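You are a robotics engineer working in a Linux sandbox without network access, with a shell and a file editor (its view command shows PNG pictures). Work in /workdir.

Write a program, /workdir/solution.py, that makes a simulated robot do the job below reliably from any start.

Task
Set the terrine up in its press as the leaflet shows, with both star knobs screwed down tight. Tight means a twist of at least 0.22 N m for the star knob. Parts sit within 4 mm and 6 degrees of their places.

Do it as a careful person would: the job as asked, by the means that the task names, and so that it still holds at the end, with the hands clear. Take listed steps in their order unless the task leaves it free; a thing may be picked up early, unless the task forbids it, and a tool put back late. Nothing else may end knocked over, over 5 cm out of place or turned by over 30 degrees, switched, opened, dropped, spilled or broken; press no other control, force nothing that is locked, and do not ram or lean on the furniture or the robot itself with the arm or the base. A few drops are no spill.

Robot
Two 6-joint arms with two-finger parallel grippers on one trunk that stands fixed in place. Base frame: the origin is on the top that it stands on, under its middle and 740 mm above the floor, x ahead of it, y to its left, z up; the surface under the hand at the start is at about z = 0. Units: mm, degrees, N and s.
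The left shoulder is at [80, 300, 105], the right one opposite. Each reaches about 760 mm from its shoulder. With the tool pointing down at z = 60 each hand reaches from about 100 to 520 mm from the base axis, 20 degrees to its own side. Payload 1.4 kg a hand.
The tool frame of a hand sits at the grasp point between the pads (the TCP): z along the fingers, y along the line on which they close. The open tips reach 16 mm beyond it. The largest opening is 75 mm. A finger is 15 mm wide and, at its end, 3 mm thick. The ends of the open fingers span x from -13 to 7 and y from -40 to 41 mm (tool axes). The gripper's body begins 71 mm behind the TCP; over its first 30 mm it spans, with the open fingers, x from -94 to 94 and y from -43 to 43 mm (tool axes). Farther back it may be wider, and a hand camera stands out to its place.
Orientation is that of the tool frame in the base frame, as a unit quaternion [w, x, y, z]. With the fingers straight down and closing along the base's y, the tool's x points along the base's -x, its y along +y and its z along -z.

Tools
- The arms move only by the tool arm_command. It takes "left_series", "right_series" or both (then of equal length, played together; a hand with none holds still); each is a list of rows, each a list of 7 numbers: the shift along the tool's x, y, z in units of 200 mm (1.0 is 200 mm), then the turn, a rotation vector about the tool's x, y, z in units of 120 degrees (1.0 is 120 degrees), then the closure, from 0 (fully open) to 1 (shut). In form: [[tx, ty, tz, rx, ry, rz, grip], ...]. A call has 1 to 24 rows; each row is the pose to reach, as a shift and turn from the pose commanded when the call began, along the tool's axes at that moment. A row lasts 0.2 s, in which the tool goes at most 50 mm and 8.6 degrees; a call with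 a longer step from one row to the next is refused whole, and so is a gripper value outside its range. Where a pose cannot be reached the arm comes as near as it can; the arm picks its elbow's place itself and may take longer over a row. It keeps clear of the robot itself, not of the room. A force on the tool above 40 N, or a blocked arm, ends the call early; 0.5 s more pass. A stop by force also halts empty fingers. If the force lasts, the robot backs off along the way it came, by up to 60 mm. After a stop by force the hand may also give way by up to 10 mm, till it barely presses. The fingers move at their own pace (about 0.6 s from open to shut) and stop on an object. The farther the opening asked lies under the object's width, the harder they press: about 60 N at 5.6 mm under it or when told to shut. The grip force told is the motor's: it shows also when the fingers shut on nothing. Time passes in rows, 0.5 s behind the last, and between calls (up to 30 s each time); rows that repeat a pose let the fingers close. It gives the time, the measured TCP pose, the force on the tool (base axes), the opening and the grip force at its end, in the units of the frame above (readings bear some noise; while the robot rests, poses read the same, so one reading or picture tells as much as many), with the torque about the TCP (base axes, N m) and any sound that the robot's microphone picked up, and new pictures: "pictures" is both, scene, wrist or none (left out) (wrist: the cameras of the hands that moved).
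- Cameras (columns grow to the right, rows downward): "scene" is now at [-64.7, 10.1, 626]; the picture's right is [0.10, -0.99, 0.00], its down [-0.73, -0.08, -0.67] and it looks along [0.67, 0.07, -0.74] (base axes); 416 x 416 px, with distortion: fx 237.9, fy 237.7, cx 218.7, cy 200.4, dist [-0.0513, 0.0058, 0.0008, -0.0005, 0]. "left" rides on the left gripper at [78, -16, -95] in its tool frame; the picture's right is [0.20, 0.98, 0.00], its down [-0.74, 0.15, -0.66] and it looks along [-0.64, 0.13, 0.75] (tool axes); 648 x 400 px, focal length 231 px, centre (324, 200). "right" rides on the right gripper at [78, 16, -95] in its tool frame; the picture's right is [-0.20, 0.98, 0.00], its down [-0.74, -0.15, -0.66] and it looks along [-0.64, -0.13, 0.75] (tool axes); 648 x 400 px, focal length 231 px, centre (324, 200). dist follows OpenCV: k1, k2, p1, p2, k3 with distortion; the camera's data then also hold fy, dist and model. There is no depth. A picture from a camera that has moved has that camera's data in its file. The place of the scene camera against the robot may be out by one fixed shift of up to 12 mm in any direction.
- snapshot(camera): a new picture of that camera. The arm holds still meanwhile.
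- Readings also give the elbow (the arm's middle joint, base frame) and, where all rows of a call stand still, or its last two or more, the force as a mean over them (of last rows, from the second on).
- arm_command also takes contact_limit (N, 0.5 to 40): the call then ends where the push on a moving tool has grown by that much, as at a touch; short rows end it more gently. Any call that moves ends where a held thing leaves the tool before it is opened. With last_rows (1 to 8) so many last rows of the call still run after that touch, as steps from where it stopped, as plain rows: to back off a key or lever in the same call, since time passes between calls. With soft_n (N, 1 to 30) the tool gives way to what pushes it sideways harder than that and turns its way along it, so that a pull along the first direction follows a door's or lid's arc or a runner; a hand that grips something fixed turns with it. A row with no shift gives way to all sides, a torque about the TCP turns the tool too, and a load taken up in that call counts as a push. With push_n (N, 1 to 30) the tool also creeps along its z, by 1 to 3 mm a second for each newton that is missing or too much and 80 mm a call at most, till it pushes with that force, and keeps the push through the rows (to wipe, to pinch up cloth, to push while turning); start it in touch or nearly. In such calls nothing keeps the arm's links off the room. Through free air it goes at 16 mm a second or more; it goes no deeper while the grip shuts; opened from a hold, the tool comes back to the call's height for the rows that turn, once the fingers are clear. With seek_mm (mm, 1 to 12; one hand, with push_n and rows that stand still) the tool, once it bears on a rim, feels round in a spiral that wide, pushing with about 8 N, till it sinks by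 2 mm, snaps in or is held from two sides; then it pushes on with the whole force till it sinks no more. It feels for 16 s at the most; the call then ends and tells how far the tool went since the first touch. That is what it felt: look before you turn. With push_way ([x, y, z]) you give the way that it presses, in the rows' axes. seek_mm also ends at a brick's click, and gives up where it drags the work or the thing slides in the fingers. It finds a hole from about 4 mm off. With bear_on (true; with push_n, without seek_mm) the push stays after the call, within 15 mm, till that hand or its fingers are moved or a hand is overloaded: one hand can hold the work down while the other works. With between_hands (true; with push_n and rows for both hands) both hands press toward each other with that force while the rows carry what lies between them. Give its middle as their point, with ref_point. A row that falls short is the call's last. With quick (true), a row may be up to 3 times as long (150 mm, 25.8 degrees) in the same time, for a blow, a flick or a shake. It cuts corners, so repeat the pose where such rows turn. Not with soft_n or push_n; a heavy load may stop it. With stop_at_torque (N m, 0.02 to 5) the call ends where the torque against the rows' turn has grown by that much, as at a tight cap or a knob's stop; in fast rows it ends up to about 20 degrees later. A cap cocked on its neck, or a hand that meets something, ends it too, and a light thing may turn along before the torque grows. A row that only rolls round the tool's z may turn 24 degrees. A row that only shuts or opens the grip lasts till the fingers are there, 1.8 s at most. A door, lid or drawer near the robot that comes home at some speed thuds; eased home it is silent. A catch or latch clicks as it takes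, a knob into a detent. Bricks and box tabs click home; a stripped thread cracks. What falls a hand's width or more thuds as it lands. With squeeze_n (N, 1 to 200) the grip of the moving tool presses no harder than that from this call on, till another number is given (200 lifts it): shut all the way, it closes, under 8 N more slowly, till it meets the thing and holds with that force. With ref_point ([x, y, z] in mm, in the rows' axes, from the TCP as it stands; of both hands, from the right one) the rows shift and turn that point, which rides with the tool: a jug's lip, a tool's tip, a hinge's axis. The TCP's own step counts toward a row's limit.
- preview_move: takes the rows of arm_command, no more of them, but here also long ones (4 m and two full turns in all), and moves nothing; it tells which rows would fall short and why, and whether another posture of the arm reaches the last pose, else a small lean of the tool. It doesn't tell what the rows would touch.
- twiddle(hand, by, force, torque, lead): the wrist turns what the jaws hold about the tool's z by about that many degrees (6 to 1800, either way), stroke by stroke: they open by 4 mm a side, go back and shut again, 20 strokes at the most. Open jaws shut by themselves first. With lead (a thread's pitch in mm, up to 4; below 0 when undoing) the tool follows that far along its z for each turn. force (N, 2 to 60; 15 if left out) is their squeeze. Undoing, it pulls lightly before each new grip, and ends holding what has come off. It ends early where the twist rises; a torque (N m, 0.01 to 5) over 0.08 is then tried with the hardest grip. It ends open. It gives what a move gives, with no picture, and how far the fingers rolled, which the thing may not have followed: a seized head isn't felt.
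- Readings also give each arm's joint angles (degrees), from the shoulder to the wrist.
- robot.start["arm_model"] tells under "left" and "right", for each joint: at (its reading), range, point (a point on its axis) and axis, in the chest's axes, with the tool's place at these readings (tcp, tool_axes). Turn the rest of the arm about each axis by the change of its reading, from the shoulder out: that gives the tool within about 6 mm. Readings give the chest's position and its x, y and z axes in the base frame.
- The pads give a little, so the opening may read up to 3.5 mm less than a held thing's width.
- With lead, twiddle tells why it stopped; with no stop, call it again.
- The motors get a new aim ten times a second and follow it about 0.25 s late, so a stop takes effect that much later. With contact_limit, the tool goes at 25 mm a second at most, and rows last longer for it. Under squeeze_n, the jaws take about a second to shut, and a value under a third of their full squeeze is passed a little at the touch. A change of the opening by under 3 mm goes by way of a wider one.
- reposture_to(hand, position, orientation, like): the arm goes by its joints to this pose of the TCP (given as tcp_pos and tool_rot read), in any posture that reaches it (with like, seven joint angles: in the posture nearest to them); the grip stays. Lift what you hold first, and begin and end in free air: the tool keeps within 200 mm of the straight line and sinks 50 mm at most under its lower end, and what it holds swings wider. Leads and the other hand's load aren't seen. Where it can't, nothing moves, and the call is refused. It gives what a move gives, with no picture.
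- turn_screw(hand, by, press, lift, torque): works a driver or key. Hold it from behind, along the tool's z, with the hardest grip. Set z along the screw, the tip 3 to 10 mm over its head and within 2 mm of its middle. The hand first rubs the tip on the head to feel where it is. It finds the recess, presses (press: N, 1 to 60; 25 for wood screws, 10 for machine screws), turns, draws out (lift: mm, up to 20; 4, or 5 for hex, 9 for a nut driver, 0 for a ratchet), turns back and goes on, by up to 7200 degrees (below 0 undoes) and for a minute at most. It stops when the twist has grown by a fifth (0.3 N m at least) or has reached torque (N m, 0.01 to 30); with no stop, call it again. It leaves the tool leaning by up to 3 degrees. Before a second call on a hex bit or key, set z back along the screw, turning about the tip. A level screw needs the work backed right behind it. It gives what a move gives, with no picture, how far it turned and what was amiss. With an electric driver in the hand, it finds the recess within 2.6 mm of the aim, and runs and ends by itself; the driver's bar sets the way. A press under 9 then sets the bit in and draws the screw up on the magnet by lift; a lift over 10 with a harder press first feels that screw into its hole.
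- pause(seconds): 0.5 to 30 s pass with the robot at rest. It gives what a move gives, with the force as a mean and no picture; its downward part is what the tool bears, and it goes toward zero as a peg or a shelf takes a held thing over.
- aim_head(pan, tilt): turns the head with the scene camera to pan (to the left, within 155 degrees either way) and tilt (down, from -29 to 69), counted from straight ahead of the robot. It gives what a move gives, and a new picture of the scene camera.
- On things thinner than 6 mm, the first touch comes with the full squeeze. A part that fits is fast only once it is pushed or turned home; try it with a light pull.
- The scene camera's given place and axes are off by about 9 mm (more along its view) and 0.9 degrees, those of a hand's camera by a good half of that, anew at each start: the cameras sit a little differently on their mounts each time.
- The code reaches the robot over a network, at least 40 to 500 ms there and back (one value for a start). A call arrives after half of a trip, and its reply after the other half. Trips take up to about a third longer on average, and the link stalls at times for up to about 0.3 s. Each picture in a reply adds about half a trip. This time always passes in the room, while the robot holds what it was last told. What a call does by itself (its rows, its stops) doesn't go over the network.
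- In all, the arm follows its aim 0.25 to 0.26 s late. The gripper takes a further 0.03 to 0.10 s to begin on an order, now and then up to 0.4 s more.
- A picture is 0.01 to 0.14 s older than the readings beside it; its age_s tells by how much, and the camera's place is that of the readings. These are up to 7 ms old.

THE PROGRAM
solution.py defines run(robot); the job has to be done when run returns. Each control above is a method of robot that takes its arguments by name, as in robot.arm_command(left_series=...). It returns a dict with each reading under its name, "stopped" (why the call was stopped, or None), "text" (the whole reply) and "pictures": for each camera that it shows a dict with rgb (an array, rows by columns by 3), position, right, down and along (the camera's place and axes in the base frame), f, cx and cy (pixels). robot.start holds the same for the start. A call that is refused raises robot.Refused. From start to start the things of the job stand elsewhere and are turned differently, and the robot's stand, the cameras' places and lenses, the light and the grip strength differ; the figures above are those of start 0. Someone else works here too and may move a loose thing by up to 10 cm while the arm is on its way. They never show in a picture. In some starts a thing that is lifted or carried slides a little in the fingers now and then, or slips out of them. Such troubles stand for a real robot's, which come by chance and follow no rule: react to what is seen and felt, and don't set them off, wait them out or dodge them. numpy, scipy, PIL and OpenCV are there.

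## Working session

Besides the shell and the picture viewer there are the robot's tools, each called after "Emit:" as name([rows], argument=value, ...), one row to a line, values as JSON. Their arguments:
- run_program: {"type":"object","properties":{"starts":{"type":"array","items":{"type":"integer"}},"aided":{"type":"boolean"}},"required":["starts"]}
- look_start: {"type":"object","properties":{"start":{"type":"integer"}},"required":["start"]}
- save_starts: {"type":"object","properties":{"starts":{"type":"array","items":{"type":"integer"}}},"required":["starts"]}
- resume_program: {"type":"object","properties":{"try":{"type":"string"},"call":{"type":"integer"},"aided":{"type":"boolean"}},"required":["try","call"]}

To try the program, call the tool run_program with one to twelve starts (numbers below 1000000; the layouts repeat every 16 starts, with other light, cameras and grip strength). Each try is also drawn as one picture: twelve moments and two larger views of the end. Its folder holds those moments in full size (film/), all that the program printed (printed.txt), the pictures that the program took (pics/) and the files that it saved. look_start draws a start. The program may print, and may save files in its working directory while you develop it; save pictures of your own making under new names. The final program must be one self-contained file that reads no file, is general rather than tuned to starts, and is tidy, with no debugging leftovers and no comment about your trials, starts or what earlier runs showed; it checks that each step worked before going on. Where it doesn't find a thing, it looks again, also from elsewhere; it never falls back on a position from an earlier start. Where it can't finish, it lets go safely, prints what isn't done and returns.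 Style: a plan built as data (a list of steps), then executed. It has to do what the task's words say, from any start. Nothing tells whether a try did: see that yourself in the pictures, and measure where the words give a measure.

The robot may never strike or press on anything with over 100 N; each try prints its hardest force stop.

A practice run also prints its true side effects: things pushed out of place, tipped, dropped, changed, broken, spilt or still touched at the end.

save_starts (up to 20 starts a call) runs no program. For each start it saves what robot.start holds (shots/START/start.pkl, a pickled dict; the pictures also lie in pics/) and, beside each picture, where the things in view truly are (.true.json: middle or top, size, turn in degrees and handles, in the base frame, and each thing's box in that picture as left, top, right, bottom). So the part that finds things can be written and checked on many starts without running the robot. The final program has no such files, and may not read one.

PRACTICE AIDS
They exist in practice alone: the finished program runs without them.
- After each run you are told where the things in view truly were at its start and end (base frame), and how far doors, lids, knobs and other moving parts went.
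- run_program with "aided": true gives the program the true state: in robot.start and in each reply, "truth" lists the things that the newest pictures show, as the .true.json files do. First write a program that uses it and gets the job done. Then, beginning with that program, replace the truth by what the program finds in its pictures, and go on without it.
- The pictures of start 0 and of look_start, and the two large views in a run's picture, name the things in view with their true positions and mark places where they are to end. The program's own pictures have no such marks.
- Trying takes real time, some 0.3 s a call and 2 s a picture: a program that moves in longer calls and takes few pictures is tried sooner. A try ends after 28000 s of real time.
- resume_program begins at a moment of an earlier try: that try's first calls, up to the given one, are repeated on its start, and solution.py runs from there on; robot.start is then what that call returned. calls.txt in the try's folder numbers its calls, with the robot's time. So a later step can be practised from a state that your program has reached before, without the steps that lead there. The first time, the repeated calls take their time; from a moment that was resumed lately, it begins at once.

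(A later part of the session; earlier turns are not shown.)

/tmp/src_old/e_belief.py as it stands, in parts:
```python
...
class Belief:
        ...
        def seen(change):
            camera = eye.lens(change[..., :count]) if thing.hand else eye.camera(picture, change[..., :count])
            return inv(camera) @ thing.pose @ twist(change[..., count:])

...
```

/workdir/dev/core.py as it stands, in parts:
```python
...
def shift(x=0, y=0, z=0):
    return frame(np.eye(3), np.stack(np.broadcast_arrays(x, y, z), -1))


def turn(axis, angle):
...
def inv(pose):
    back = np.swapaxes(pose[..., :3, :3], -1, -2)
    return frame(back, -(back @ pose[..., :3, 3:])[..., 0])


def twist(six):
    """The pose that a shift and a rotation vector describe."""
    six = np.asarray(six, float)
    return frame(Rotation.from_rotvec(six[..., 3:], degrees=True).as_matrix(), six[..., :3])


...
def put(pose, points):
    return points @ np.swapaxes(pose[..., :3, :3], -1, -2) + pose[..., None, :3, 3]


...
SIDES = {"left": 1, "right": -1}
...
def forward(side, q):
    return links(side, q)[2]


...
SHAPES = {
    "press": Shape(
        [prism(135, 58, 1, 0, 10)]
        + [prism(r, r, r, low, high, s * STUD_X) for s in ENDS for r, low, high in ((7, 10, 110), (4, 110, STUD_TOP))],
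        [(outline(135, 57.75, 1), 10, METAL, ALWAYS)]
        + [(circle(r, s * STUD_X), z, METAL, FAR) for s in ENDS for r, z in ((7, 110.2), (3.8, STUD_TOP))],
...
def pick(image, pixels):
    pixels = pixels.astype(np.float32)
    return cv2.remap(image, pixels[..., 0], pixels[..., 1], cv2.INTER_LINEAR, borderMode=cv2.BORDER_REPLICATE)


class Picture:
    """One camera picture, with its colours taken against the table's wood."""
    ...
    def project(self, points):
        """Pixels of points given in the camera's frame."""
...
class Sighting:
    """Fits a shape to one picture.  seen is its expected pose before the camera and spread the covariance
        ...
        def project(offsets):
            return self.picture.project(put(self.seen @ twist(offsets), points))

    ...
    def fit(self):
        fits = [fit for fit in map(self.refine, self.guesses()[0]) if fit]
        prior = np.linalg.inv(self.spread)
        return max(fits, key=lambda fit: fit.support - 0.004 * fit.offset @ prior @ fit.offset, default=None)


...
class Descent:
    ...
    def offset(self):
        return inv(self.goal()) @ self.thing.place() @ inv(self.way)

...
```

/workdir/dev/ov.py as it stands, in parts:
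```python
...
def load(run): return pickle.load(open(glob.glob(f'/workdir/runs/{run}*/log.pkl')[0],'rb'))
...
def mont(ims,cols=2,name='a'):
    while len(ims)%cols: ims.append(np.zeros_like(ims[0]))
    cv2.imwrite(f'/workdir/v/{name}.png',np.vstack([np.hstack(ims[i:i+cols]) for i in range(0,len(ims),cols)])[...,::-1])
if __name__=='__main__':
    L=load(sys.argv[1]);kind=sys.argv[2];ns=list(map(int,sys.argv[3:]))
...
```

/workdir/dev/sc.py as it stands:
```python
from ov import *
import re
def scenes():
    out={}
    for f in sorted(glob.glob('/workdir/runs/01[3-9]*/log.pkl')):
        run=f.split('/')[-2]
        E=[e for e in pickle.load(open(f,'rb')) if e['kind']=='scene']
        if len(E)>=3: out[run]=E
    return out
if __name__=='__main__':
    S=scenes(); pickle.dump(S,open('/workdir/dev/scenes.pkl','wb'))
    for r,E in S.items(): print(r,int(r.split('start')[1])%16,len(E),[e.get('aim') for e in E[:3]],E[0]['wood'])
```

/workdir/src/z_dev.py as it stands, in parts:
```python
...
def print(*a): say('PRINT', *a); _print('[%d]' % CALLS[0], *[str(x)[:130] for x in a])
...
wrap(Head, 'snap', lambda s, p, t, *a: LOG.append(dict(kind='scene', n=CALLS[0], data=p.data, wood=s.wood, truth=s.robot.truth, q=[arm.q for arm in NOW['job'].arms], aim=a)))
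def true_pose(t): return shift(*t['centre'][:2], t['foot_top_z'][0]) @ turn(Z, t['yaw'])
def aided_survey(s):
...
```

Emit:
run_program(starts=[34,41,44,46,33,38,42,39,32,35,36,37], aided=true)

```text
start 34: the program ran to its end; ended at 50 s after 21 calls; force stops 0; side effects: none; picture: runs/016_start34/film.png
truly, at the start (base frame, mm): terrine press middle [365.0, 39.0, 67.0], turned -95.0 degrees; drip tray middle [256.0, 421.0, 10.0], turned 109.0 degrees; terrine mould middle [410.0, 237.0, 30.0], turned -3.0 degrees; pressing plate middle [551.0, -223.0, 18.0], turned 6.0 degrees; bridge bar middle [172.0, 99.0, 6.0], turned 59.0 degrees; pusher block middle [451.0, -135.0, 20.0], turned 77.0 degrees; pusher block middle [314.0, -217.0, 20.0], turned -86.0 degrees; star knob middle [499.0, 23.0, 12.0], turned -34.0 degrees; star knob middle [273.0, -160.0, 12.0], turned -144.0 degrees; tart shell middle [357.0, -387.0, 12.0], turned 124.0 degrees; salmon cone middle [463.0, -418.0, 49.0], turned 90.0 degrees; tart shell middle [277.0, -387.0, 12.0], turned 90.0 degrees; pastry tray middle [317.0, -427.0, 6.0], turned -90.0 degrees; salmon cone middle [463.0, -482.0, 49.0], turned 90.0 degrees; tart shell middle [357.0, -467.0, 12.0], turned 141.0 degrees; cone stand middle [495.0, -450.0, 15.0], turned -90.0 degrees
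truly, at the end (base frame, mm): terrine press middle [365.0, 39.0, 67.0], turned -95.0 degrees; drip tray middle [256.0, 421.0, 10.0], turned 109.0 degrees; terrine mould middle [410.0, 237.0, 30.0], turned -3.0 degrees; pressing plate middle [551.0, -223.0, 18.0], turned 6.0 degrees; bridge bar middle [172.0, 99.0, 6.0], turned 59.0 degrees; pusher block middle [451.0, -135.0, 20.0], turned 77.0 degrees; pusher block middle [314.0, -217.0, 20.0], turned -86.0 degrees; star knob middle [499.0, 23.0, 12.0], turned -34.0 degrees; star knob middle [273.0, -160.0, 12.0], turned -144.0 degrees

start 41: the program ran to its end; ended at 50 s after 21 calls; force stops 0; side effects: none; picture: runs/016_start41/film.png
truly, at the start (base frame, mm): terrine press middle [313.0, 117.0, 67.0], turned -88.0 degrees; drip tray middle [232.0, 411.0, 10.0], turned -1.0 degrees; terrine mould middle [421.0, 465.0, 30.0], turned 97.0 degrees; pressing plate middle [398.0, -177.0, 18.0], turned -91.0 degrees; bridge bar middle [127.0, 98.0, 6.0], turned -67.0 degrees; pusher block middle [336.0, -85.0, 20.0], turned 135.0 degrees; pusher block middle [153.0, -232.0, 20.0], turned 118.0 degrees; star knob middle [74.0, -89.0, 12.0], turned 32.0 degrees; star knob middle [258.0, -140.0, 12.0], turned 58.0 degrees; avocado cone middle [427.0, -368.0, 49.0], turned 90.0 degrees; salmon cone middle [363.0, -368.0, 49.0], turned 90.0 degrees; cone stand middle [395.0, -400.0, 15.0], turned -90.0 degrees; avocado cone middle [427.0, -432.0, 49.0], turned 90.0 degrees; salmon cone middle [363.0, -432.0, 49.0], turned 90.0 degrees; tart shell middle [257.0, -337.0, 12.0], turned 124.0 degrees; tart shell middle [257.0, -417.0, 12.0], turned 141.0 degrees
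truly, at the end (base frame, mm): terrine press middle [313.0, 117.0, 67.0], turned -88.0 degrees; drip tray middle [232.0, 411.0, 10.0], turned -1.0 degrees; terrine mould middle [421.0, 465.0, 30.0], turned 97.0 degrees; pressing plate middle [398.0, -177.0, 18.0], turned -91.0 degrees; bridge bar middle [127.0, 98.0, 6.0], turned -67.0 degrees; pusher block middle [336.0, -85.0, 20.0], turned 135.0 degrees; pusher block middle [153.0, -232.0, 20.0], turned 118.0 degrees; star knob middle [74.0, -89.0, 12.0], turned 32.0 degrees; star knob middle [258.0, -140.0, 12.0], turned 58.0 degrees; tart shell middle [177.0, -417.0, 12.0], turned 107.0 degrees; tart shell middle [177.0, -337.0, 12.0], turned 90.0 degrees

start 44: the program ran to its end; ended at 50 s after 21 calls; force stops 0; side effects: none; picture: runs/016_start44/film.png
truly, at the start (base frame, mm): terrine press middle [404.0, 83.0, 67.0], turned -92.0 degrees; drip tray middle [228.0, 351.0, 10.0], turned 132.0 degrees; terrine mould middle [531.0, 273.0, 30.0], turned 93.0 degrees; pressing plate middle [492.0, -226.0, 18.0], turned 95.0 degrees; bridge bar middle [294.0, 86.0, 6.0], turned -87.0 degrees; pusher block middle [427.0, -137.0, 20.0], turned 171.0 degrees; pusher block middle [231.0, -92.0, 20.0], turned -70.0 degrees; star knob middle [157.0, 109.0, 12.0], turned 148.0 degrees; star knob middle [201.0, -200.0, 12.0], turned -172.0 degrees; tart shell middle [357.0, -387.0, 12.0], turned 124.0 degrees; salmon cone middle [463.0, -418.0, 49.0], turned 90.0 degrees; tart shell middle [277.0, -387.0, 12.0], turned 90.0 degrees; pastry tray middle [317.0, -427.0, 6.0], turned -90.0 degrees; salmon cone middle [463.0, -482.0, 49.0], turned 90.0 degrees; tart shell middle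 [357.0, -467.0, 12.0], turned 141.0 degrees; cone stand middle [495.0, -450.0, 15.0], turned -90.0 degrees
truly, at the end (base frame, mm): terrine press middle [404.0, 83.0, 67.0], turned -92.0 degrees; drip tray middle [228.0, 351.0, 10.0], turned 132.0 degrees; terrine mould middle [531.0, 273.0, 30.0], turned 93.0 degrees; pressing plate middle [492.0, -226.0, 18.0], turned 95.0 degrees; bridge bar middle [294.0, 86.0, 6.0], turned -87.0 degrees; pusher block middle [427.0, -137.0, 20.0], turned 171.0 degrees; pusher block middle [231.0, -92.0, 20.0], turned -70.0 degrees; star knob middle [157.0, 109.0, 12.0], turned 148.0 degrees; star knob middle [201.0, -200.0, 12.0], turned -172.0 degrees

start 46: the program ran to its end; ended at 57 s after 21 calls; force stops 0; side effects: none; picture: runs/016_start46/film.png
truly, at the start (base frame, mm): terrine press middle [313.0, 103.0, 67.0], turned -3.0 degrees; drip tray middle [235.0, 288.0, 10.0], turned 43.0 degrees; terrine mould middle [491.0, 343.0, 30.0], turned 61.0 degrees; pressing plate middle [375.0, -86.0, 18.0], turned -6.0 degrees; bridge bar middle [167.0, -191.0, 6.0], turned -92.0 degrees; pusher block middle [394.0, -177.0, 20.0], turned -48.0 degrees; pusher block middle [225.0, -134.0, 20.0], turned 114.0 degrees; star knob middle [237.0, -235.0, 12.0], turned 145.0 degrees; star knob middle [437.0, -301.0, 12.0], turned 97.0 degrees; salmon cone middle [413.0, -468.0, 49.0], turned 90.0 degrees; avocado cone middle [477.0, -468.0, 49.0], turned 90.0 degrees; tart shell middle [307.0, -437.0, 12.0], turned 124.0 degrees; cone stand middle [445.0, -500.0, 15.0], turned -90.0 degrees; salmon cone middle [413.0, -532.0, 49.0], turned 90.0 degrees; pastry tray middle [267.0, -477.0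, 6.0], turned -90.0 degrees; avocado cone middle [477.0, -532.0, 49.0], turned 90.0 degrees
truly, at the end (base frame, mm): terrine press middle [313.0, 103.0, 67.0], turned -3.0 degrees; drip tray middle [235.0, 288.0, 10.0], turned 43.0 degrees; terrine mould middle [491.0, 343.0, 30.0], turned 61.0 degrees; pressing plate middle [375.0, -86.0, 18.0], turned -6.0 degrees; bridge bar middle [167.0, -191.0, 6.0], turned -92.0 degrees; pusher block middle [394.0, -177.0, 20.0], turned -48.0 degrees; pusher block middle [225.0, -134.0, 20.0], turned 114.0 degrees; star knob middle [237.0, -235.0, 12.0], turned 145.0 degrees; star knob middle [437.0, -301.0, 12.0], turned 97.0 degrees; tart shell middle [227.0, -517.0, 12.0], turned 107.0 degrees; tart shell middle [227.0, -437.0, 12.0], turned 90.0 degrees

start 33: the program ran to its end; ended at 55 s after 20 calls; force stops 0; side effects: none; picture: runs/016_start33/film.png
truly, at the start (base frame, mm): terrine press middle [459.0, -220.0, 67.0], turned -70.0 degrees; drip tray middle [173.0, -28.0, 10.0], turned -48.0 degrees; terrine mould middle [559.0, 82.0, 30.0], turned 171.0 degrees; pressing plate middle [571.0, -526.0, 18.0], turned -172.0 degrees; bridge bar middle [315.0, -229.0, 6.0], turned -86.0 degrees; pusher block middle [205.0, -267.0, 20.0], turned -112.0 degrees; pusher block middle [390.0, -556.0, 20.0], turned 131.0 degrees; star knob middle [368.0, -435.0, 12.0], turned 162.0 degrees; star knob middle [285.0, -566.0, 12.0], turned -60.0 degrees; tart shell middle [277.0, -687.0, 12.0], turned 90.0 degrees; pump spout middle [405.0, 452.0, 36.0], turned -90.0 degrees; pastry tray middle [317.0, -727.0, 6.0], turned -90.0 degrees; tart shell middle [277.0, -767.0, 12.0],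 turned 107.0 degrees; tart shell middle [357.0, -687.0, 12.0], turned 124.0 degrees; drying block middle [405.0, 530.0, 10.0], turned -90.0 degrees; salmon cone middle [463.0, -718.0, 49.0], turned 90.0 degrees
truly, at the end (base frame, mm): terrine press middle [459.0, -220.0, 67.0], turned -70.0 degrees; drip tray middle [173.0, -28.0, 10.0], turned -48.0 degrees; terrine mould middle [559.0, 82.0, 30.0], turned 171.0 degrees; pressing plate middle [571.0, -526.0, 18.0], turned -172.0 degrees; bridge bar middle [315.0, -229.0, 6.0], turned -86.0 degrees; pusher block middle [205.0, -267.0, 20.0], turned -112.0 degrees; pusher block middle [390.0, -556.0, 20.0], turned 131.0 degrees; star knob middle [368.0, -435.0, 12.0], turned 162.0 degrees; star knob middle [285.0, -566.0, 12.0], turned -60.0 degrees

start 38: the program ran to its end; ended at 50 s after 21 calls; force stops 0; side effects: none; picture: runs/016_start38/film.png
truly, at the start (base frame, mm): terrine press middle [352.0, 148.0, 67.0], turned -106.0 degrees; drip tray middle [195.0, 441.0, 10.0], turned 96.0 degrees; terrine mould middle [577.0, 431.0, 30.0], turned -157.0 degrees; pressing plate middle [463.0, -209.0, 18.0], turned 125.0 degrees; bridge bar middle [205.0, 126.0, 6.0], turned -95.0 degrees; pusher block middle [77.0, -23.0, 20.0], turned -50.0 degrees; pusher block middle [367.0, -55.0, 20.0], turned 45.0 degrees; star knob middle [116.0, 113.0, 12.0], turned 179.0 degrees; star knob middle [343.0, -186.0, 12.0], turned 11.0 degrees; salmon cone middle [413.0, -368.0, 49.0], turned 90.0 degrees; avocado cone middle [477.0, -368.0, 49.0], turned 90.0 degrees; tart shell middle [307.0, -337.0, 12.0], turned 124.0 degrees; salmon cone middle [413.0, -432.0, 49.0], turned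 90.0 degrees; cone stand middle [445.0, -400.0, 15.0], turned -90.0 degrees; avocado cone middle [477.0, -432.0, 49.0], turned 90.0 degrees; tart shell middle [307.0, -417.0, 12.0], turned 141.0 degrees
truly, at the end (base frame, mm): terrine press middle [352.0, 148.0, 67.0], turned -106.0 degrees; drip tray middle [195.0, 441.0, 10.0], turned 96.0 degrees; terrine mould middle [577.0, 431.0, 30.0], turned -157.0 degrees; pressing plate middle [463.0, -209.0, 18.0], turned 125.0 degrees; bridge bar middle [205.0, 126.0, 6.0], turned -95.0 degrees; pusher block middle [77.0, -23.0, 20.0], turned -50.0 degrees; pusher block middle [367.0, -55.0, 20.0], turned 45.0 degrees; star knob middle [116.0, 113.0, 12.0], turned 179.0 degrees; star knob middle [343.0, -186.0, 12.0], turned 11.0 degrees; tart shell middle [227.0, -417.0, 12.0], turned 107.0 degrees; tart shell middle [227.0, -337.0, 12.0], turned 90.0 degrees

start 42: the program ran to its end; ended at 54 s after 21 calls; force stops 0; side effects: none; picture: runs/016_start42/film.png
truly, at the start (base frame, mm): terrine press middle [295.0, -148.0, 67.0], turned -162.0 degrees; drip tray middle [384.0, 273.0, 10.0], turned -101.0 degrees; terrine mould middle [504.0, 262.0, 30.0], turned -99.0 degrees; pressing plate middle [510.0, -348.0, 18.0], turned -84.0 degrees; bridge bar middle [258.0, 196.0, 6.0], turned -91.0 degrees; pusher block middle [499.0, -124.0, 20.0], turned 0.0 degrees; pusher block middle [350.0, -300.0, 20.0], turned 78.0 degrees; star knob middle [296.0, -328.0, 12.0], turned 100.0 degrees; star knob middle [433.0, 60.0, 12.0], turned 167.0 degrees; tart shell middle [357.0, -487.0, 12.0], turned 124.0 degrees; salmon cone middle [463.0, -518.0, 49.0], turned 90.0 degrees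; tart shell middle [277.0, -487.0, 12.0], turned 90.0 degrees; avocado cone middle [527.0, -518.0, 49.0], turned 90.0 degrees; pastry tray middle [317.0, -527.0, 6.0], turned -90.0 degrees; cone stand middle [495.0, -550.0, 15.0], turned -90.0 degrees; tart shell middle [357.0, -567.0, 12.0], turned 141.0 degrees
truly, at the end (base frame, mm): terrine press middle [295.0, -148.0, 67.0], turned -162.0 degrees; drip tray middle [384.0, 273.0, 10.0], turned -101.0 degrees; terrine mould middle [504.0, 262.0, 30.0], turned -99.0 degrees; pressing plate middle [510.0, -348.0, 18.0], turned -84.0 degrees; bridge bar middle [258.0, 196.0, 6.0], turned -91.0 degrees; pusher block middle [499.0, -124.0, 20.0], turned 0.0 degrees; pusher block middle [350.0, -300.0, 20.0], turned 78.0 degrees; star knob middle [296.0, -328.0, 12.0], turned 100.0 degrees; star knob middle [433.0, 60.0, 12.0], turned 167.0 degrees

start 39: the program ran to its end; ended at 50 s after 21 calls; force stops 0; side effects: none; picture: runs/016_start39/film.png
truly, at the start (base frame, mm): terrine press middle [458.0, 21.0, 67.0], turned 90.0 degrees; drip tray middle [305.0, 319.0, 10.0], turned 152.0 degrees; terrine mould middle [494.0, 326.0, 30.0], turned -64.0 degrees; pressing plate middle [449.0, -224.0, 18.0], turned -76.0 degrees; bridge bar middle [264.0, 11.0, 6.0], turned 90.0 degrees; pusher block middle [345.0, 3.0, 20.0], turned -41.0 degrees; pusher block middle [290.0, -263.0, 20.0], turned 35.0 degrees; star knob middle [345.0, 82.0, 12.0], turned -4.0 degrees; star knob middle [184.0, -98.0, 12.0], turned -113.0 degrees; tart shell middle [357.0, -387.0, 12.0], turned 124.0 degrees; salmon cone middle [463.0, -418.0, 49.0], turned 90.0 degrees; tart shell middle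 [277.0, -387.0, 12.0], turned 90.0 degrees; pastry tray middle [317.0, -427.0, 6.0], turned -90.0 degrees; salmon cone middle [463.0, -482.0, 49.0], turned 90.0 degrees; tart shell middle [357.0, -467.0, 12.0], turned 141.0 degrees; cone stand middle [495.0, -450.0, 15.0], turned -90.0 degrees
truly, at the end (base frame, mm): terrine press middle [458.0, 21.0, 67.0], turned 90.0 degrees; drip tray middle [305.0, 319.0, 10.0], turned 152.0 degrees; terrine mould middle [494.0, 326.0, 30.0], turned -64.0 degrees; pressing plate middle [449.0, -224.0, 18.0], turned -76.0 degrees; bridge bar middle [264.0, 11.0, 6.0], turned 90.0 degrees; pusher block middle [345.0, 3.0, 20.0], turned -41.0 degrees; pusher block middle [290.0, -263.0, 20.0], turned 35.0 degrees; star knob middle [345.0, 82.0, 12.0], turned -4.0 degrees; star knob middle [184.0, -98.0, 12.0], turned -113.0 degrees

start 32: the program ran to its end; ended at 51 s after 21 calls; force stops 0; side effects: none; picture: runs/016_start32/film.png
truly, at the start (base frame, mm): terrine press middle [380.0, 17.0, 67.0], turned -2.0 degrees; drip tray middle [287.0, 258.0, 10.0], turned 164.0 degrees; terrine mould middle [557.0, 241.0, 30.0], turned -169.0 degrees; pressing plate middle [565.0, -399.0, 18.0], turned 59.0 degrees; bridge bar middle [553.0, -83.0, 6.0], turned -92.0 degrees; pusher block middle [465.0, -233.0, 20.0], turned -140.0 degrees; pusher block middle [399.0, -230.0, 20.0], turned 143.0 degrees; star knob middle [405.0, -93.0, 12.0], turned -155.0 degrees; star knob middle [290.0, -199.0, 12.0], turned -136.0 degrees; tart shell middle [357.0, -487.0, 12.0], turned 124.0 degrees; salmon cone middle [463.0, -518.0, 49.0], turned 90.0 degrees; tart shell middle [277.0, -487.0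, 12.0], turned 90.0 degrees; avocado cone middle [527.0, -518.0, 49.0], turned 90.0 degrees; pastry tray middle [317.0, -527.0, 6.0], turned -90.0 degrees; cone stand middle [495.0, -550.0, 15.0], turned -90.0 degrees; tart shell middle [357.0, -567.0, 12.0], turned 141.0 degrees
truly, at the end (base frame, mm): terrine press middle [380.0, 17.0, 67.0], turned -2.0 degrees; drip tray middle [287.0, 258.0, 10.0], turned 164.0 degrees; terrine mould middle [557.0, 241.0, 30.0], turned -169.0 degrees; pressing plate middle [565.0, -399.0, 18.0], turned 59.0 degrees; bridge bar middle [553.0, -83.0, 6.0], turned -92.0 degrees; pusher block middle [465.0, -233.0, 20.0], turned -140.0 degrees; pusher block middle [399.0, -230.0, 20.0], turned 143.0 degrees; star knob middle [405.0, -93.0, 12.0], turned -155.0 degrees; star knob middle [290.0, -199.0, 12.0], turned -136.0 degrees

start 35: the program ran to its end; ended at 50 s after 21 calls; force stops 0; side effects: none; picture: runs/016_start35/film.png
truly, at the start (base frame, mm): terrine press middle [490.0, 87.0, 67.0], turned 92.0 degrees; drip tray middle [277.0, 238.0, 10.0], turned 16.0 degrees; terrine mould middle [570.0, 393.0, 30.0], turned 38.0 degrees; pressing plate middle [534.0, -308.0, 18.0], turned -35.0 degrees; bridge bar middle [342.0, 8.0, 6.0], turned 88.0 degrees; pusher block middle [353.0, -265.0, 20.0], turned -168.0 degrees; pusher block middle [265.0, 5.0, 20.0], turned 16.0 degrees; star knob middle [218.0, -110.0, 12.0], turned 35.0 degrees; star knob middle [270.0, -205.0, 12.0], turned 23.0 degrees; tart shell middle [357.0, -387.0, 12.0], turned 124.0 degrees; salmon cone middle [463.0, -418.0, 49.0], turned 90.0 degrees; tart shell middle [277.0, -387.0, 12.0], turned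 90.0 degrees; pastry tray middle [317.0, -427.0, 6.0], turned -90.0 degrees; salmon cone middle [463.0, -482.0, 49.0], turned 90.0 degrees; tart shell middle [357.0, -467.0, 12.0], turned 141.0 degrees; cone stand middle [495.0, -450.0, 15.0], turned -90.0 degrees
truly, at the end (base frame, mm): terrine press middle [490.0, 87.0, 67.0], turned 92.0 degrees; drip tray middle [277.0, 238.0, 10.0], turned 16.0 degrees; terrine mould middle [570.0, 393.0, 30.0], turned 38.0 degrees; pressing plate middle [534.0, -308.0, 18.0], turned -35.0 degrees; bridge bar middle [342.0, 8.0, 6.0], turned 88.0 degrees; pusher block middle [353.0, -265.0, 20.0], turned -168.0 degrees; pusher block middle [265.0, 5.0, 20.0], turned 16.0 degrees; star knob middle [218.0, -110.0, 12.0], turned 35.0 degrees; star knob middle [270.0, -205.0, 12.0], turned 23.0 degrees

start 36: the program ran to its end; ended at 59 s after 21 calls; force stops 0; side effects: none; picture: runs/016_start36/film.png
truly, at the start (base frame, mm): terrine press middle [393.0, -66.0, 67.0], turned -91.0 degrees; drip tray middle [380.0, 241.0, 10.0], turned 95.0 degrees; terrine mould middle [648.0, 221.0, 30.0], turned -77.0 degrees; pressing plate middle [562.0, -437.0, 18.0], turned 131.0 degrees; bridge bar middle [186.0, -124.0, 6.0], turned 49.0 degrees; pusher block middle [345.0, -372.0, 20.0], turned -35.0 degrees; pusher block middle [251.0, -301.0, 20.0], turned 34.0 degrees; star knob middle [375.0, -271.0, 12.0], turned -27.0 degrees; star knob middle [468.0, -321.0, 12.0], turned -49.0 degrees; tart shell middle [357.0, -537.0, 12.0], turned 124.0 degrees; salmon cone middle [463.0, -568.0, 49.0], turned 90.0 degrees; tart shell middle [277.0, -537.0, 12.0], turned 90.0 degrees; avocado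 cone middle [527.0, -568.0, 49.0], turned 90.0 degrees; pastry tray middle [317.0, -577.0, 6.0], turned -90.0 degrees; pump spout middle [405.0, 602.0, 36.0], turned -90.0 degrees; cone stand middle [495.0, -600.0, 15.0], turned -90.0 degrees
truly, at the end (base frame, mm): terrine press middle [393.0, -66.0, 67.0], turned -91.0 degrees; drip tray middle [380.0, 241.0, 10.0], turned 95.0 degrees; terrine mould middle [648.0, 221.0, 30.0], turned -77.0 degrees; pressing plate middle [562.0, -437.0, 18.0], turned 131.0 degrees; bridge bar middle [186.0, -124.0, 6.0], turned 49.0 degrees; pusher block middle [345.0, -372.0, 20.0], turned -35.0 degrees; pusher block middle [251.0, -301.0, 20.0], turned 34.0 degrees; star knob middle [375.0, -271.0, 12.0], turned -27.0 degrees; star knob middle [468.0, -321.0, 12.0], turned -49.0 degrees

start 37: the program ran to its end; ended at 48 s after 21 calls; force stops 0; side effects: none; picture: runs/016_start37/film.png
truly, at the start (base frame, mm): terrine press middle [297.0, -34.0, 67.0], turned -171.0 degrees; drip tray middle [472.0, 339.0, 10.0], turned -90.0 degrees; terrine mould middle [600.0, 422.0, 30.0], turned 68.0 degrees; pressing plate middle [599.0, -249.0, 18.0], turned -55.0 degrees; bridge bar middle [211.0, 220.0, 6.0], turned 84.0 degrees; pusher block middle [408.0, 97.0, 20.0], turned -130.0 degrees; pusher block middle [456.0, 81.0, 20.0], turned -79.0 degrees; star knob middle [507.0, 157.0, 12.0], turned 29.0 degrees; star knob middle [351.0, -176.0, 12.0], turned -3.0 degrees; salmon cone middle [463.0, -368.0, 49.0], turned 90.0 degrees; tart shell middle [357.0, -337.0, 12.0], turned 124.0 degrees; avocado cone middle [527.0, -368.0, 49.0], turned 90.0 degrees; salmon cone middle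 [463.0, -432.0, 49.0], turned 90.0 degrees; pastry tray middle [317.0, -377.0, 6.0], turned -90.0 degrees; tart shell middle [277.0, -337.0, 12.0], turned 90.0 degrees; tart shell middle [357.0, -417.0, 12.0], turned 141.0 degrees
truly, at the end (base frame, mm): terrine press middle [297.0, -34.0, 67.0], turned -171.0 degrees; drip tray middle [472.0, 339.0, 10.0], turned -90.0 degrees; terrine mould middle [600.0, 422.0, 30.0], turned 68.0 degrees; pressing plate middle [599.0, -249.0, 18.0], turned -55.0 degrees; bridge bar middle [211.0, 220.0, 6.0], turned 84.0 degrees; pusher block middle [408.0, 97.0, 20.0], turned -130.0 degrees; pusher block middle [456.0, 81.0, 20.0], turned -79.0 degrees; star knob middle [507.0, 157.0, 12.0], turned 29.0 degrees; star knob middle [351.0, -176.0, 12.0], turned -3.0 degrees
```

```bash
cd /workdir; grep -h MOUNT runs/016*/say.txt | sed -E 's/ +/ /g' | paste - - | cut -c1-150; grep -h KEYS runs/016_start34/say.txt | head -1 | cut -c1-600; cd dev; python3 sc.py >/dev/null; python3 - <<'E'
from ov import *
L=load('016_start42')
W=[e for e in L if e['kind']=='wrist']
print([forward(SIDES[e['h']],e['q'])[:3,3] for e in W])
mont([e['data']['rgb'] for e in W],2)
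E
```

```text
[0] MOUNT left [ 0.1 0.1 -0.3 -0. 0. 0. ]	[2] MOUNT right [-0.2 0.1 5.5 -0. 0.1 0.2]
[0] MOUNT left [ 0.4 0.5 0.1 0.1 0.1 -0. ]	[2] MOUNT right [ 0.1 -0.4 0.1 0. 0.1 -0. ]
[0] MOUNT left [-0.4 -0.2 -0.3 -0. -0.1 -0. ]	[2] MOUNT right [ 0.2 -0.1 0.3 -0. -0.1 0. ]
[0] MOUNT left [-0.2 0.6 0.1 0. 0.1 -0.1]	[2] MOUNT right [ 0. -2.8 -0.1 0.1 0.1 -0.1]
[0] MOUNT left [ 0.1 0.4 0.2 -0. 0.1 0.1]	[2] MOUNT right [-0.2 -0.1 0.2 0. 0.1 0.1]
[0] MOUNT left [ 0.3 -0.2 0.1 -0. -0.1 -0.1]	[2] MOUNT right [ 0.2 -0.4 0.1 -0.1 -0. 0. ]
[0] MOUNT left [-0.3 0.1 -0.3 -0. 0. -0.1]	[2] MOUNT right [-0.1 -0. 6.9 -0. 0.1 0. ]
[0] MOUNT left [-0.3 0.1 -0. 0. -0.1 -0. ]	[2] MOUNT right [ 0.1 -0.1 0.3 -0. -0. -0. ]
[0] MOUNT left [-0.2 0.3 -0.2 0.1 0.1 -0. ]	[2] MOUNT right [ 0.2 -0.2 0.4 -0. -0. -0.1]
[0] MOUNT left [ 0.3 0.4 -0. 0. 0.1 -0. ]	[2] MOUNT right [-0.1 -0.6 -0.1 -0. 0.1 -0. ]
[0] MOUNT left [0.2 0.4 0.1 0.1 0.1 0.1]	[2] MOUNT right [-0.2 -0.5 0. 0.1 0.1 0.1]
[0] MOUNT left [ 0.6 0.6 0.2 -0.1 -0. -0. ]	[2] MOUNT right [ 0.1 -0.3 0. -0.1 0.1 0. ]
[11] KEYS ['stopped', 'text', 'taken', 'truth', 'pictures']
[array([309.3, 414.7, 286.2]), array([316. , 208. , 284.6]), array([ 309.8, -414. ,  285.2]), array([ 316.4, -207.8,  286.7])]
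```

View /workdir/v/a.png

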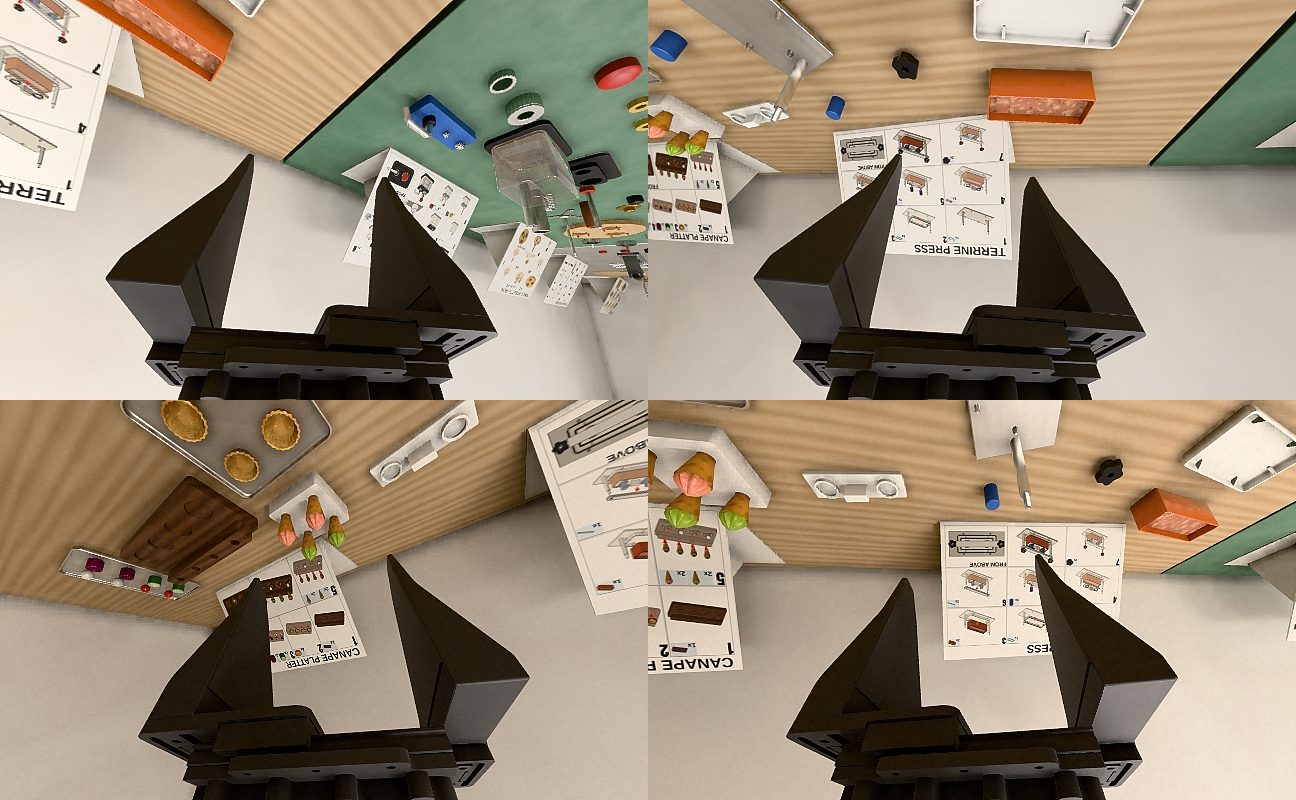

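```bash
cd /workdir/dev; cat > col.py <<'E'
from ov import *
S=pickle.load(open('/workdir/dev/scenes.pkl','rb'))
NAMES = {'terrine press': 'press', 'drip tray': 'tray', 'terrine mould': 'mould', 'pressing plate': 'plate', 'bridge bar': 'bar', 'pusher block': 'block', 'star knob': 'knob'}
def tp(t): return shift(*t['centre'][:2], t['foot_top_z'][0]) @ turn(Z, t['yaw'])
if __name__=='__main__':
  R={}
  for r,E in S.items():
    e=E[2];p=Picture(e['data'],e['wood'])
    for t in e['truth']:
        k=NAMES.get(t['name'])
        if not k: continue
        sh=SHAPES[k];seen=inv(p.pose)@tp(t)
        f=Sighting(p,sh,seen,np.diag(np.array([10,10,5,.3,.3,2.])**2)).fit()
        if not f: continue
        pose=seen@twist(f.offset);a,b=sh.half*0.6;h={'press':10,'plate':9,'tray':10,'mould':45,'block':25,'knob':20,'bar':12}[k]
        pts=np.array([(x,y,h) for x in np.linspace(-a,a,7) for y in np.linspace(-b,b,5)])
        c=pick(p.image,p.project(put(pose,pts))[None])[0]+0.02
        R.setdefault(k,[]).append(np.r_[np.median(np.log(c[:,0]/c[:,1])),np.median(np.log(c[:,1]/c[:,2])),np.median(c[:,1]),f.support,f.length,f.offset[:3]])
    w=e['wood'];R.setdefault('woodraw',[]).append([np.log(w[0]/w[1]),np.log(w[1]/w[2]),w[1]])
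  for k,v in R.items(): print(k,len(v));print(np.percentile(v,[0,10,50,90,100],axis=0).T[:5].round(2).tolist())
E
python3 col.py
```

```text
press 29
[[-0.14, -0.14, -0.13, -0.12, -0.12], [-0.26, -0.25, -0.21, -0.2, -0.19], [0.98, 1.03, 1.15, 1.28, 1.36], [0.57, 0.64, 0.72, 0.81, 0.83], [247.9, 273.78, 296.41, 348.09, 357.85]]
tray 29
[[-0.2, -0.17, -0.16, -0.15, -0.13], [-0.31, -0.3, -0.26, -0.24, -0.23], [1.49, 1.55, 1.7, 1.75, 1.92], [0.39, 0.5, 0.59, 0.68, 0.72], [233.57, 252.21, 310.36, 363.56, 396.11]]
mould 29
[[0.21, 0.24, 0.27, 0.33, 0.37], [-0.02, 0.01, 0.08, 0.17, 0.22], [0.7, 0.73, 0.77, 0.86, 0.92], [0.67, 0.7, 0.81, 0.87, 0.89], [98.63, 107.04, 126.83, 153.25, 181.51]]
plate 29
[[-0.17, -0.15, -0.15, -0.14, -0.14], [-0.29, -0.27, -0.24, -0.21, -0.21], [1.1, 1.13, 1.19, 1.29, 1.38], [0.51, 0.54, 0.59, 0.64, 0.7], [140.1, 148.38, 172.23, 219.88, 229.86]]
bar 29
[[-0.18, -0.17, -0.16, -0.14, -0.13], [-0.34, -0.3, -0.27, -0.25, -0.22], [1.06, 1.11, 1.48, 1.83, 1.92], [0.81, 0.9, 0.93, 0.97, 0.97], [138.78, 162.76, 188.23, 233.09, 252.87]]
block 58
[[-1.15, -0.94, -0.84, -0.64, -0.39], [-0.97, -0.92, -0.85, -0.76, -0.62], [0.37, 0.4, 0.5, 0.57, 0.74], [0.71, 0.87, 0.95, 0.97, 0.97], [26.25, 27.84, 31.11, 36.11, 40.82]]
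knob 58
[[-0.16, -0.04, 0.05, 0.18, 0.24], [-0.24, 0.07, 0.41, 0.83, 1.07], [0.09, 0.12, 0.16, 0.22, 0.43], [0.77, 0.81, 0.86, 0.89, 0.9], [44.25, 48.89, 58.37, 69.54, 78.98]]
woodraw 29
[[0.07, 0.13, 0.18, 0.26, 0.27], [0.26, 0.27, 0.32, 0.42, 0.44], [108.55, 116.83, 134.62, 160.7, 168.37]]
```

```bash
cd /workdir/dev; cat ed.py; cat mock.py | head -60; cat mockall.sh
```

```text
def sub(p,*pairs):
    s=open('/workdir/src/'+p).read()
    for a,b in pairs:
        if isinstance(a,tuple): i=s.index(a[0]);j=s.index(a[1],i) if a[1] else len(s);s=s[:i]+b+s[j:]
        else:
            assert s.count(a)==1,(p,a,s.count(a));s=s.replace(a,b)
    open('/workdir/src/'+p,'w').write(s)
import os;os.environ['OPENBLAS_NUM_THREADS']='1'
import core,pickle,time,sys,json,glob,traceback
from core import *
np.set_printoptions(precision=1, suppress=True, linewidth=200)
NAMES = {'terrine press': 'press', 'drip tray': 'tray', 'terrine mould': 'mould', 'pressing plate': 'plate', 'bridge bar': 'bar', 'pusher block': 'block', 'star knob': 'knob'}
class Mock:
    class Refused(Exception): pass
    def __init__(s,i):
        s.start=pickle.load(open(f'/workdir/shots/{i}/start.pkl','rb'));s.o=dict(s.start);s.calls=s.rows=s.turns=0
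        s.M={h:frame(Rotation.from_quat(np.roll(s.o[h+'_tool_rot'],-1)).as_matrix(),s.o[h+'_tcp_pos']) for h in SIDES}
    def arm_command(s,**k):
        s.calls+=1
        for h in SIDES:
            if h+'_series' in k:
                R=np.array(k[h+'_series']);s.rows+=len(R);P=s.M[h]@twist(R[:,:6]*np.repeat([200,120],3));d=untwist(inv(np.concatenate([s.M[h][None],P[:-1]]))@P)
                if norm(d[:,:3],axis=1).max()>50 or norm(d[:,3:],axis=1).max()>8.6: raise s.Refused('step')
                s.M[h]=P[-1];arm=[a for a in s.job.arms if a.name==h][0]
                q=arm.q
                for qq in backward(SIDES[h],P): qq=qq-arm.sag(qq);q=np.clip(q,qq-deadband(qq),qq+deadband(qq))
                M=forward(SIDES[h],q);s.o[h+'_tcp_pos']=M[:3,3];s.o[h+'_tool_rot']=np.roll(Rotation.from_matrix(M[:3,:3]).as_quat(),1);s.o[h+'_joint angles']=np.insert(q,2,0)
                w=75*(1-R[-1,6]);s.o[h+'_gripper_width']=w if w>0 else s.job.grip.width-0.5
                s.turns+=k.get('squeeze_n',200)<50;s.o[h+'_wrist_torque']=[0,0,0.6*(s.turns%4==3)]
        return dict(s.o,stopped=None,text='')
    def aim_head(s,**k): return s.start
def layout(i):
    th={}
    for f in glob.glob(f'/workdir/shots/{i}/pics/*.true.json'):
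        for t in json.load(open(f))['things']: th[(t['name'],tuple(t['centre']))]=t
    return list(th.values())
def survey(s):
    for t in layout(s.i):
        if t['name'] in NAMES:
            th = next((x for x in s.things if x.kind == NAMES[t['name']] and x.pose is None),None)
            if th: s.belief.assume(th, shift(*t['centre'][:2],0)@turn(Z,t['yaw']), ON_TABLE)
    for th in s.things:
        if th.pose is None: s.belief.assume(th,shift(300,-330,0),ON_TABLE)
    if hasattr(s,'extra'): s.extra()
Job.survey=survey;Job.look=lambda s,arm,*t:[True]*len(t);Arm.see_fingers=lambda s:0
_b=Descent.bites;Descent.bites=lambda s:_b(s) or True
Job.misplacement=lambda s,th,step:(setattr(th,'pose',shift(step.x,0,step.height)@turn(Z,180*round(yaw_of(th.pose)/180))),(0,0,0))[1]
_s=Descent.sinks;Descent.sinks=lambda s:_s(s) or True
def wrap(cls, name, after):
    old = getattr(cls, name)
    def new(s, *a, **k):
        r = old(s, *a, **k); after(s, r, *a, **k); return r
    setattr(cls, name, new)
def tilt(c): return round(np.degrees(np.arccos(-c.reach[2,2])))
wrap(Job,'take',lambda s,r,th,c: print(th.kind,c.arm.name[0],'%.0f/%d'%(c.cost,tilt(c)),end=' | '))
wrap(Planner,'turning',lambda s,c,th: print('turn',c.arm and c.arm.name[0],'%.0f/%d'%(c.cost,c.arm and tilt(c)),end=' | '))
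wrap(Planner,'relay',lambda s,r,*a: print('relay %.0f'%r[0],end=' '))
if __name__=='__main__':
  for i in map(int,sys.argv[1:]):
    r=Mock(i);j=r.job=Job(r);j.i=i;t=time.time()
    try: j.run()
    except Exception: print(traceback.format_exc()[-700:])
    print('== start',i,'calls',r.calls,'rows',r.rows,'cpu %.0f'%(time.time()-t),flush=True)
cd /workdir/dev; (python3 mock.py 0 1 2 3 4 5 6 7 > /tmp/m1 2>&1 & python3 mock.py 8 9 10 11 12 13 14 15 > /tmp/m2 2>&1; wait; cat /tmp/m1 /tmp/m2 | uniq | cut -c1-330 | head -70)
```

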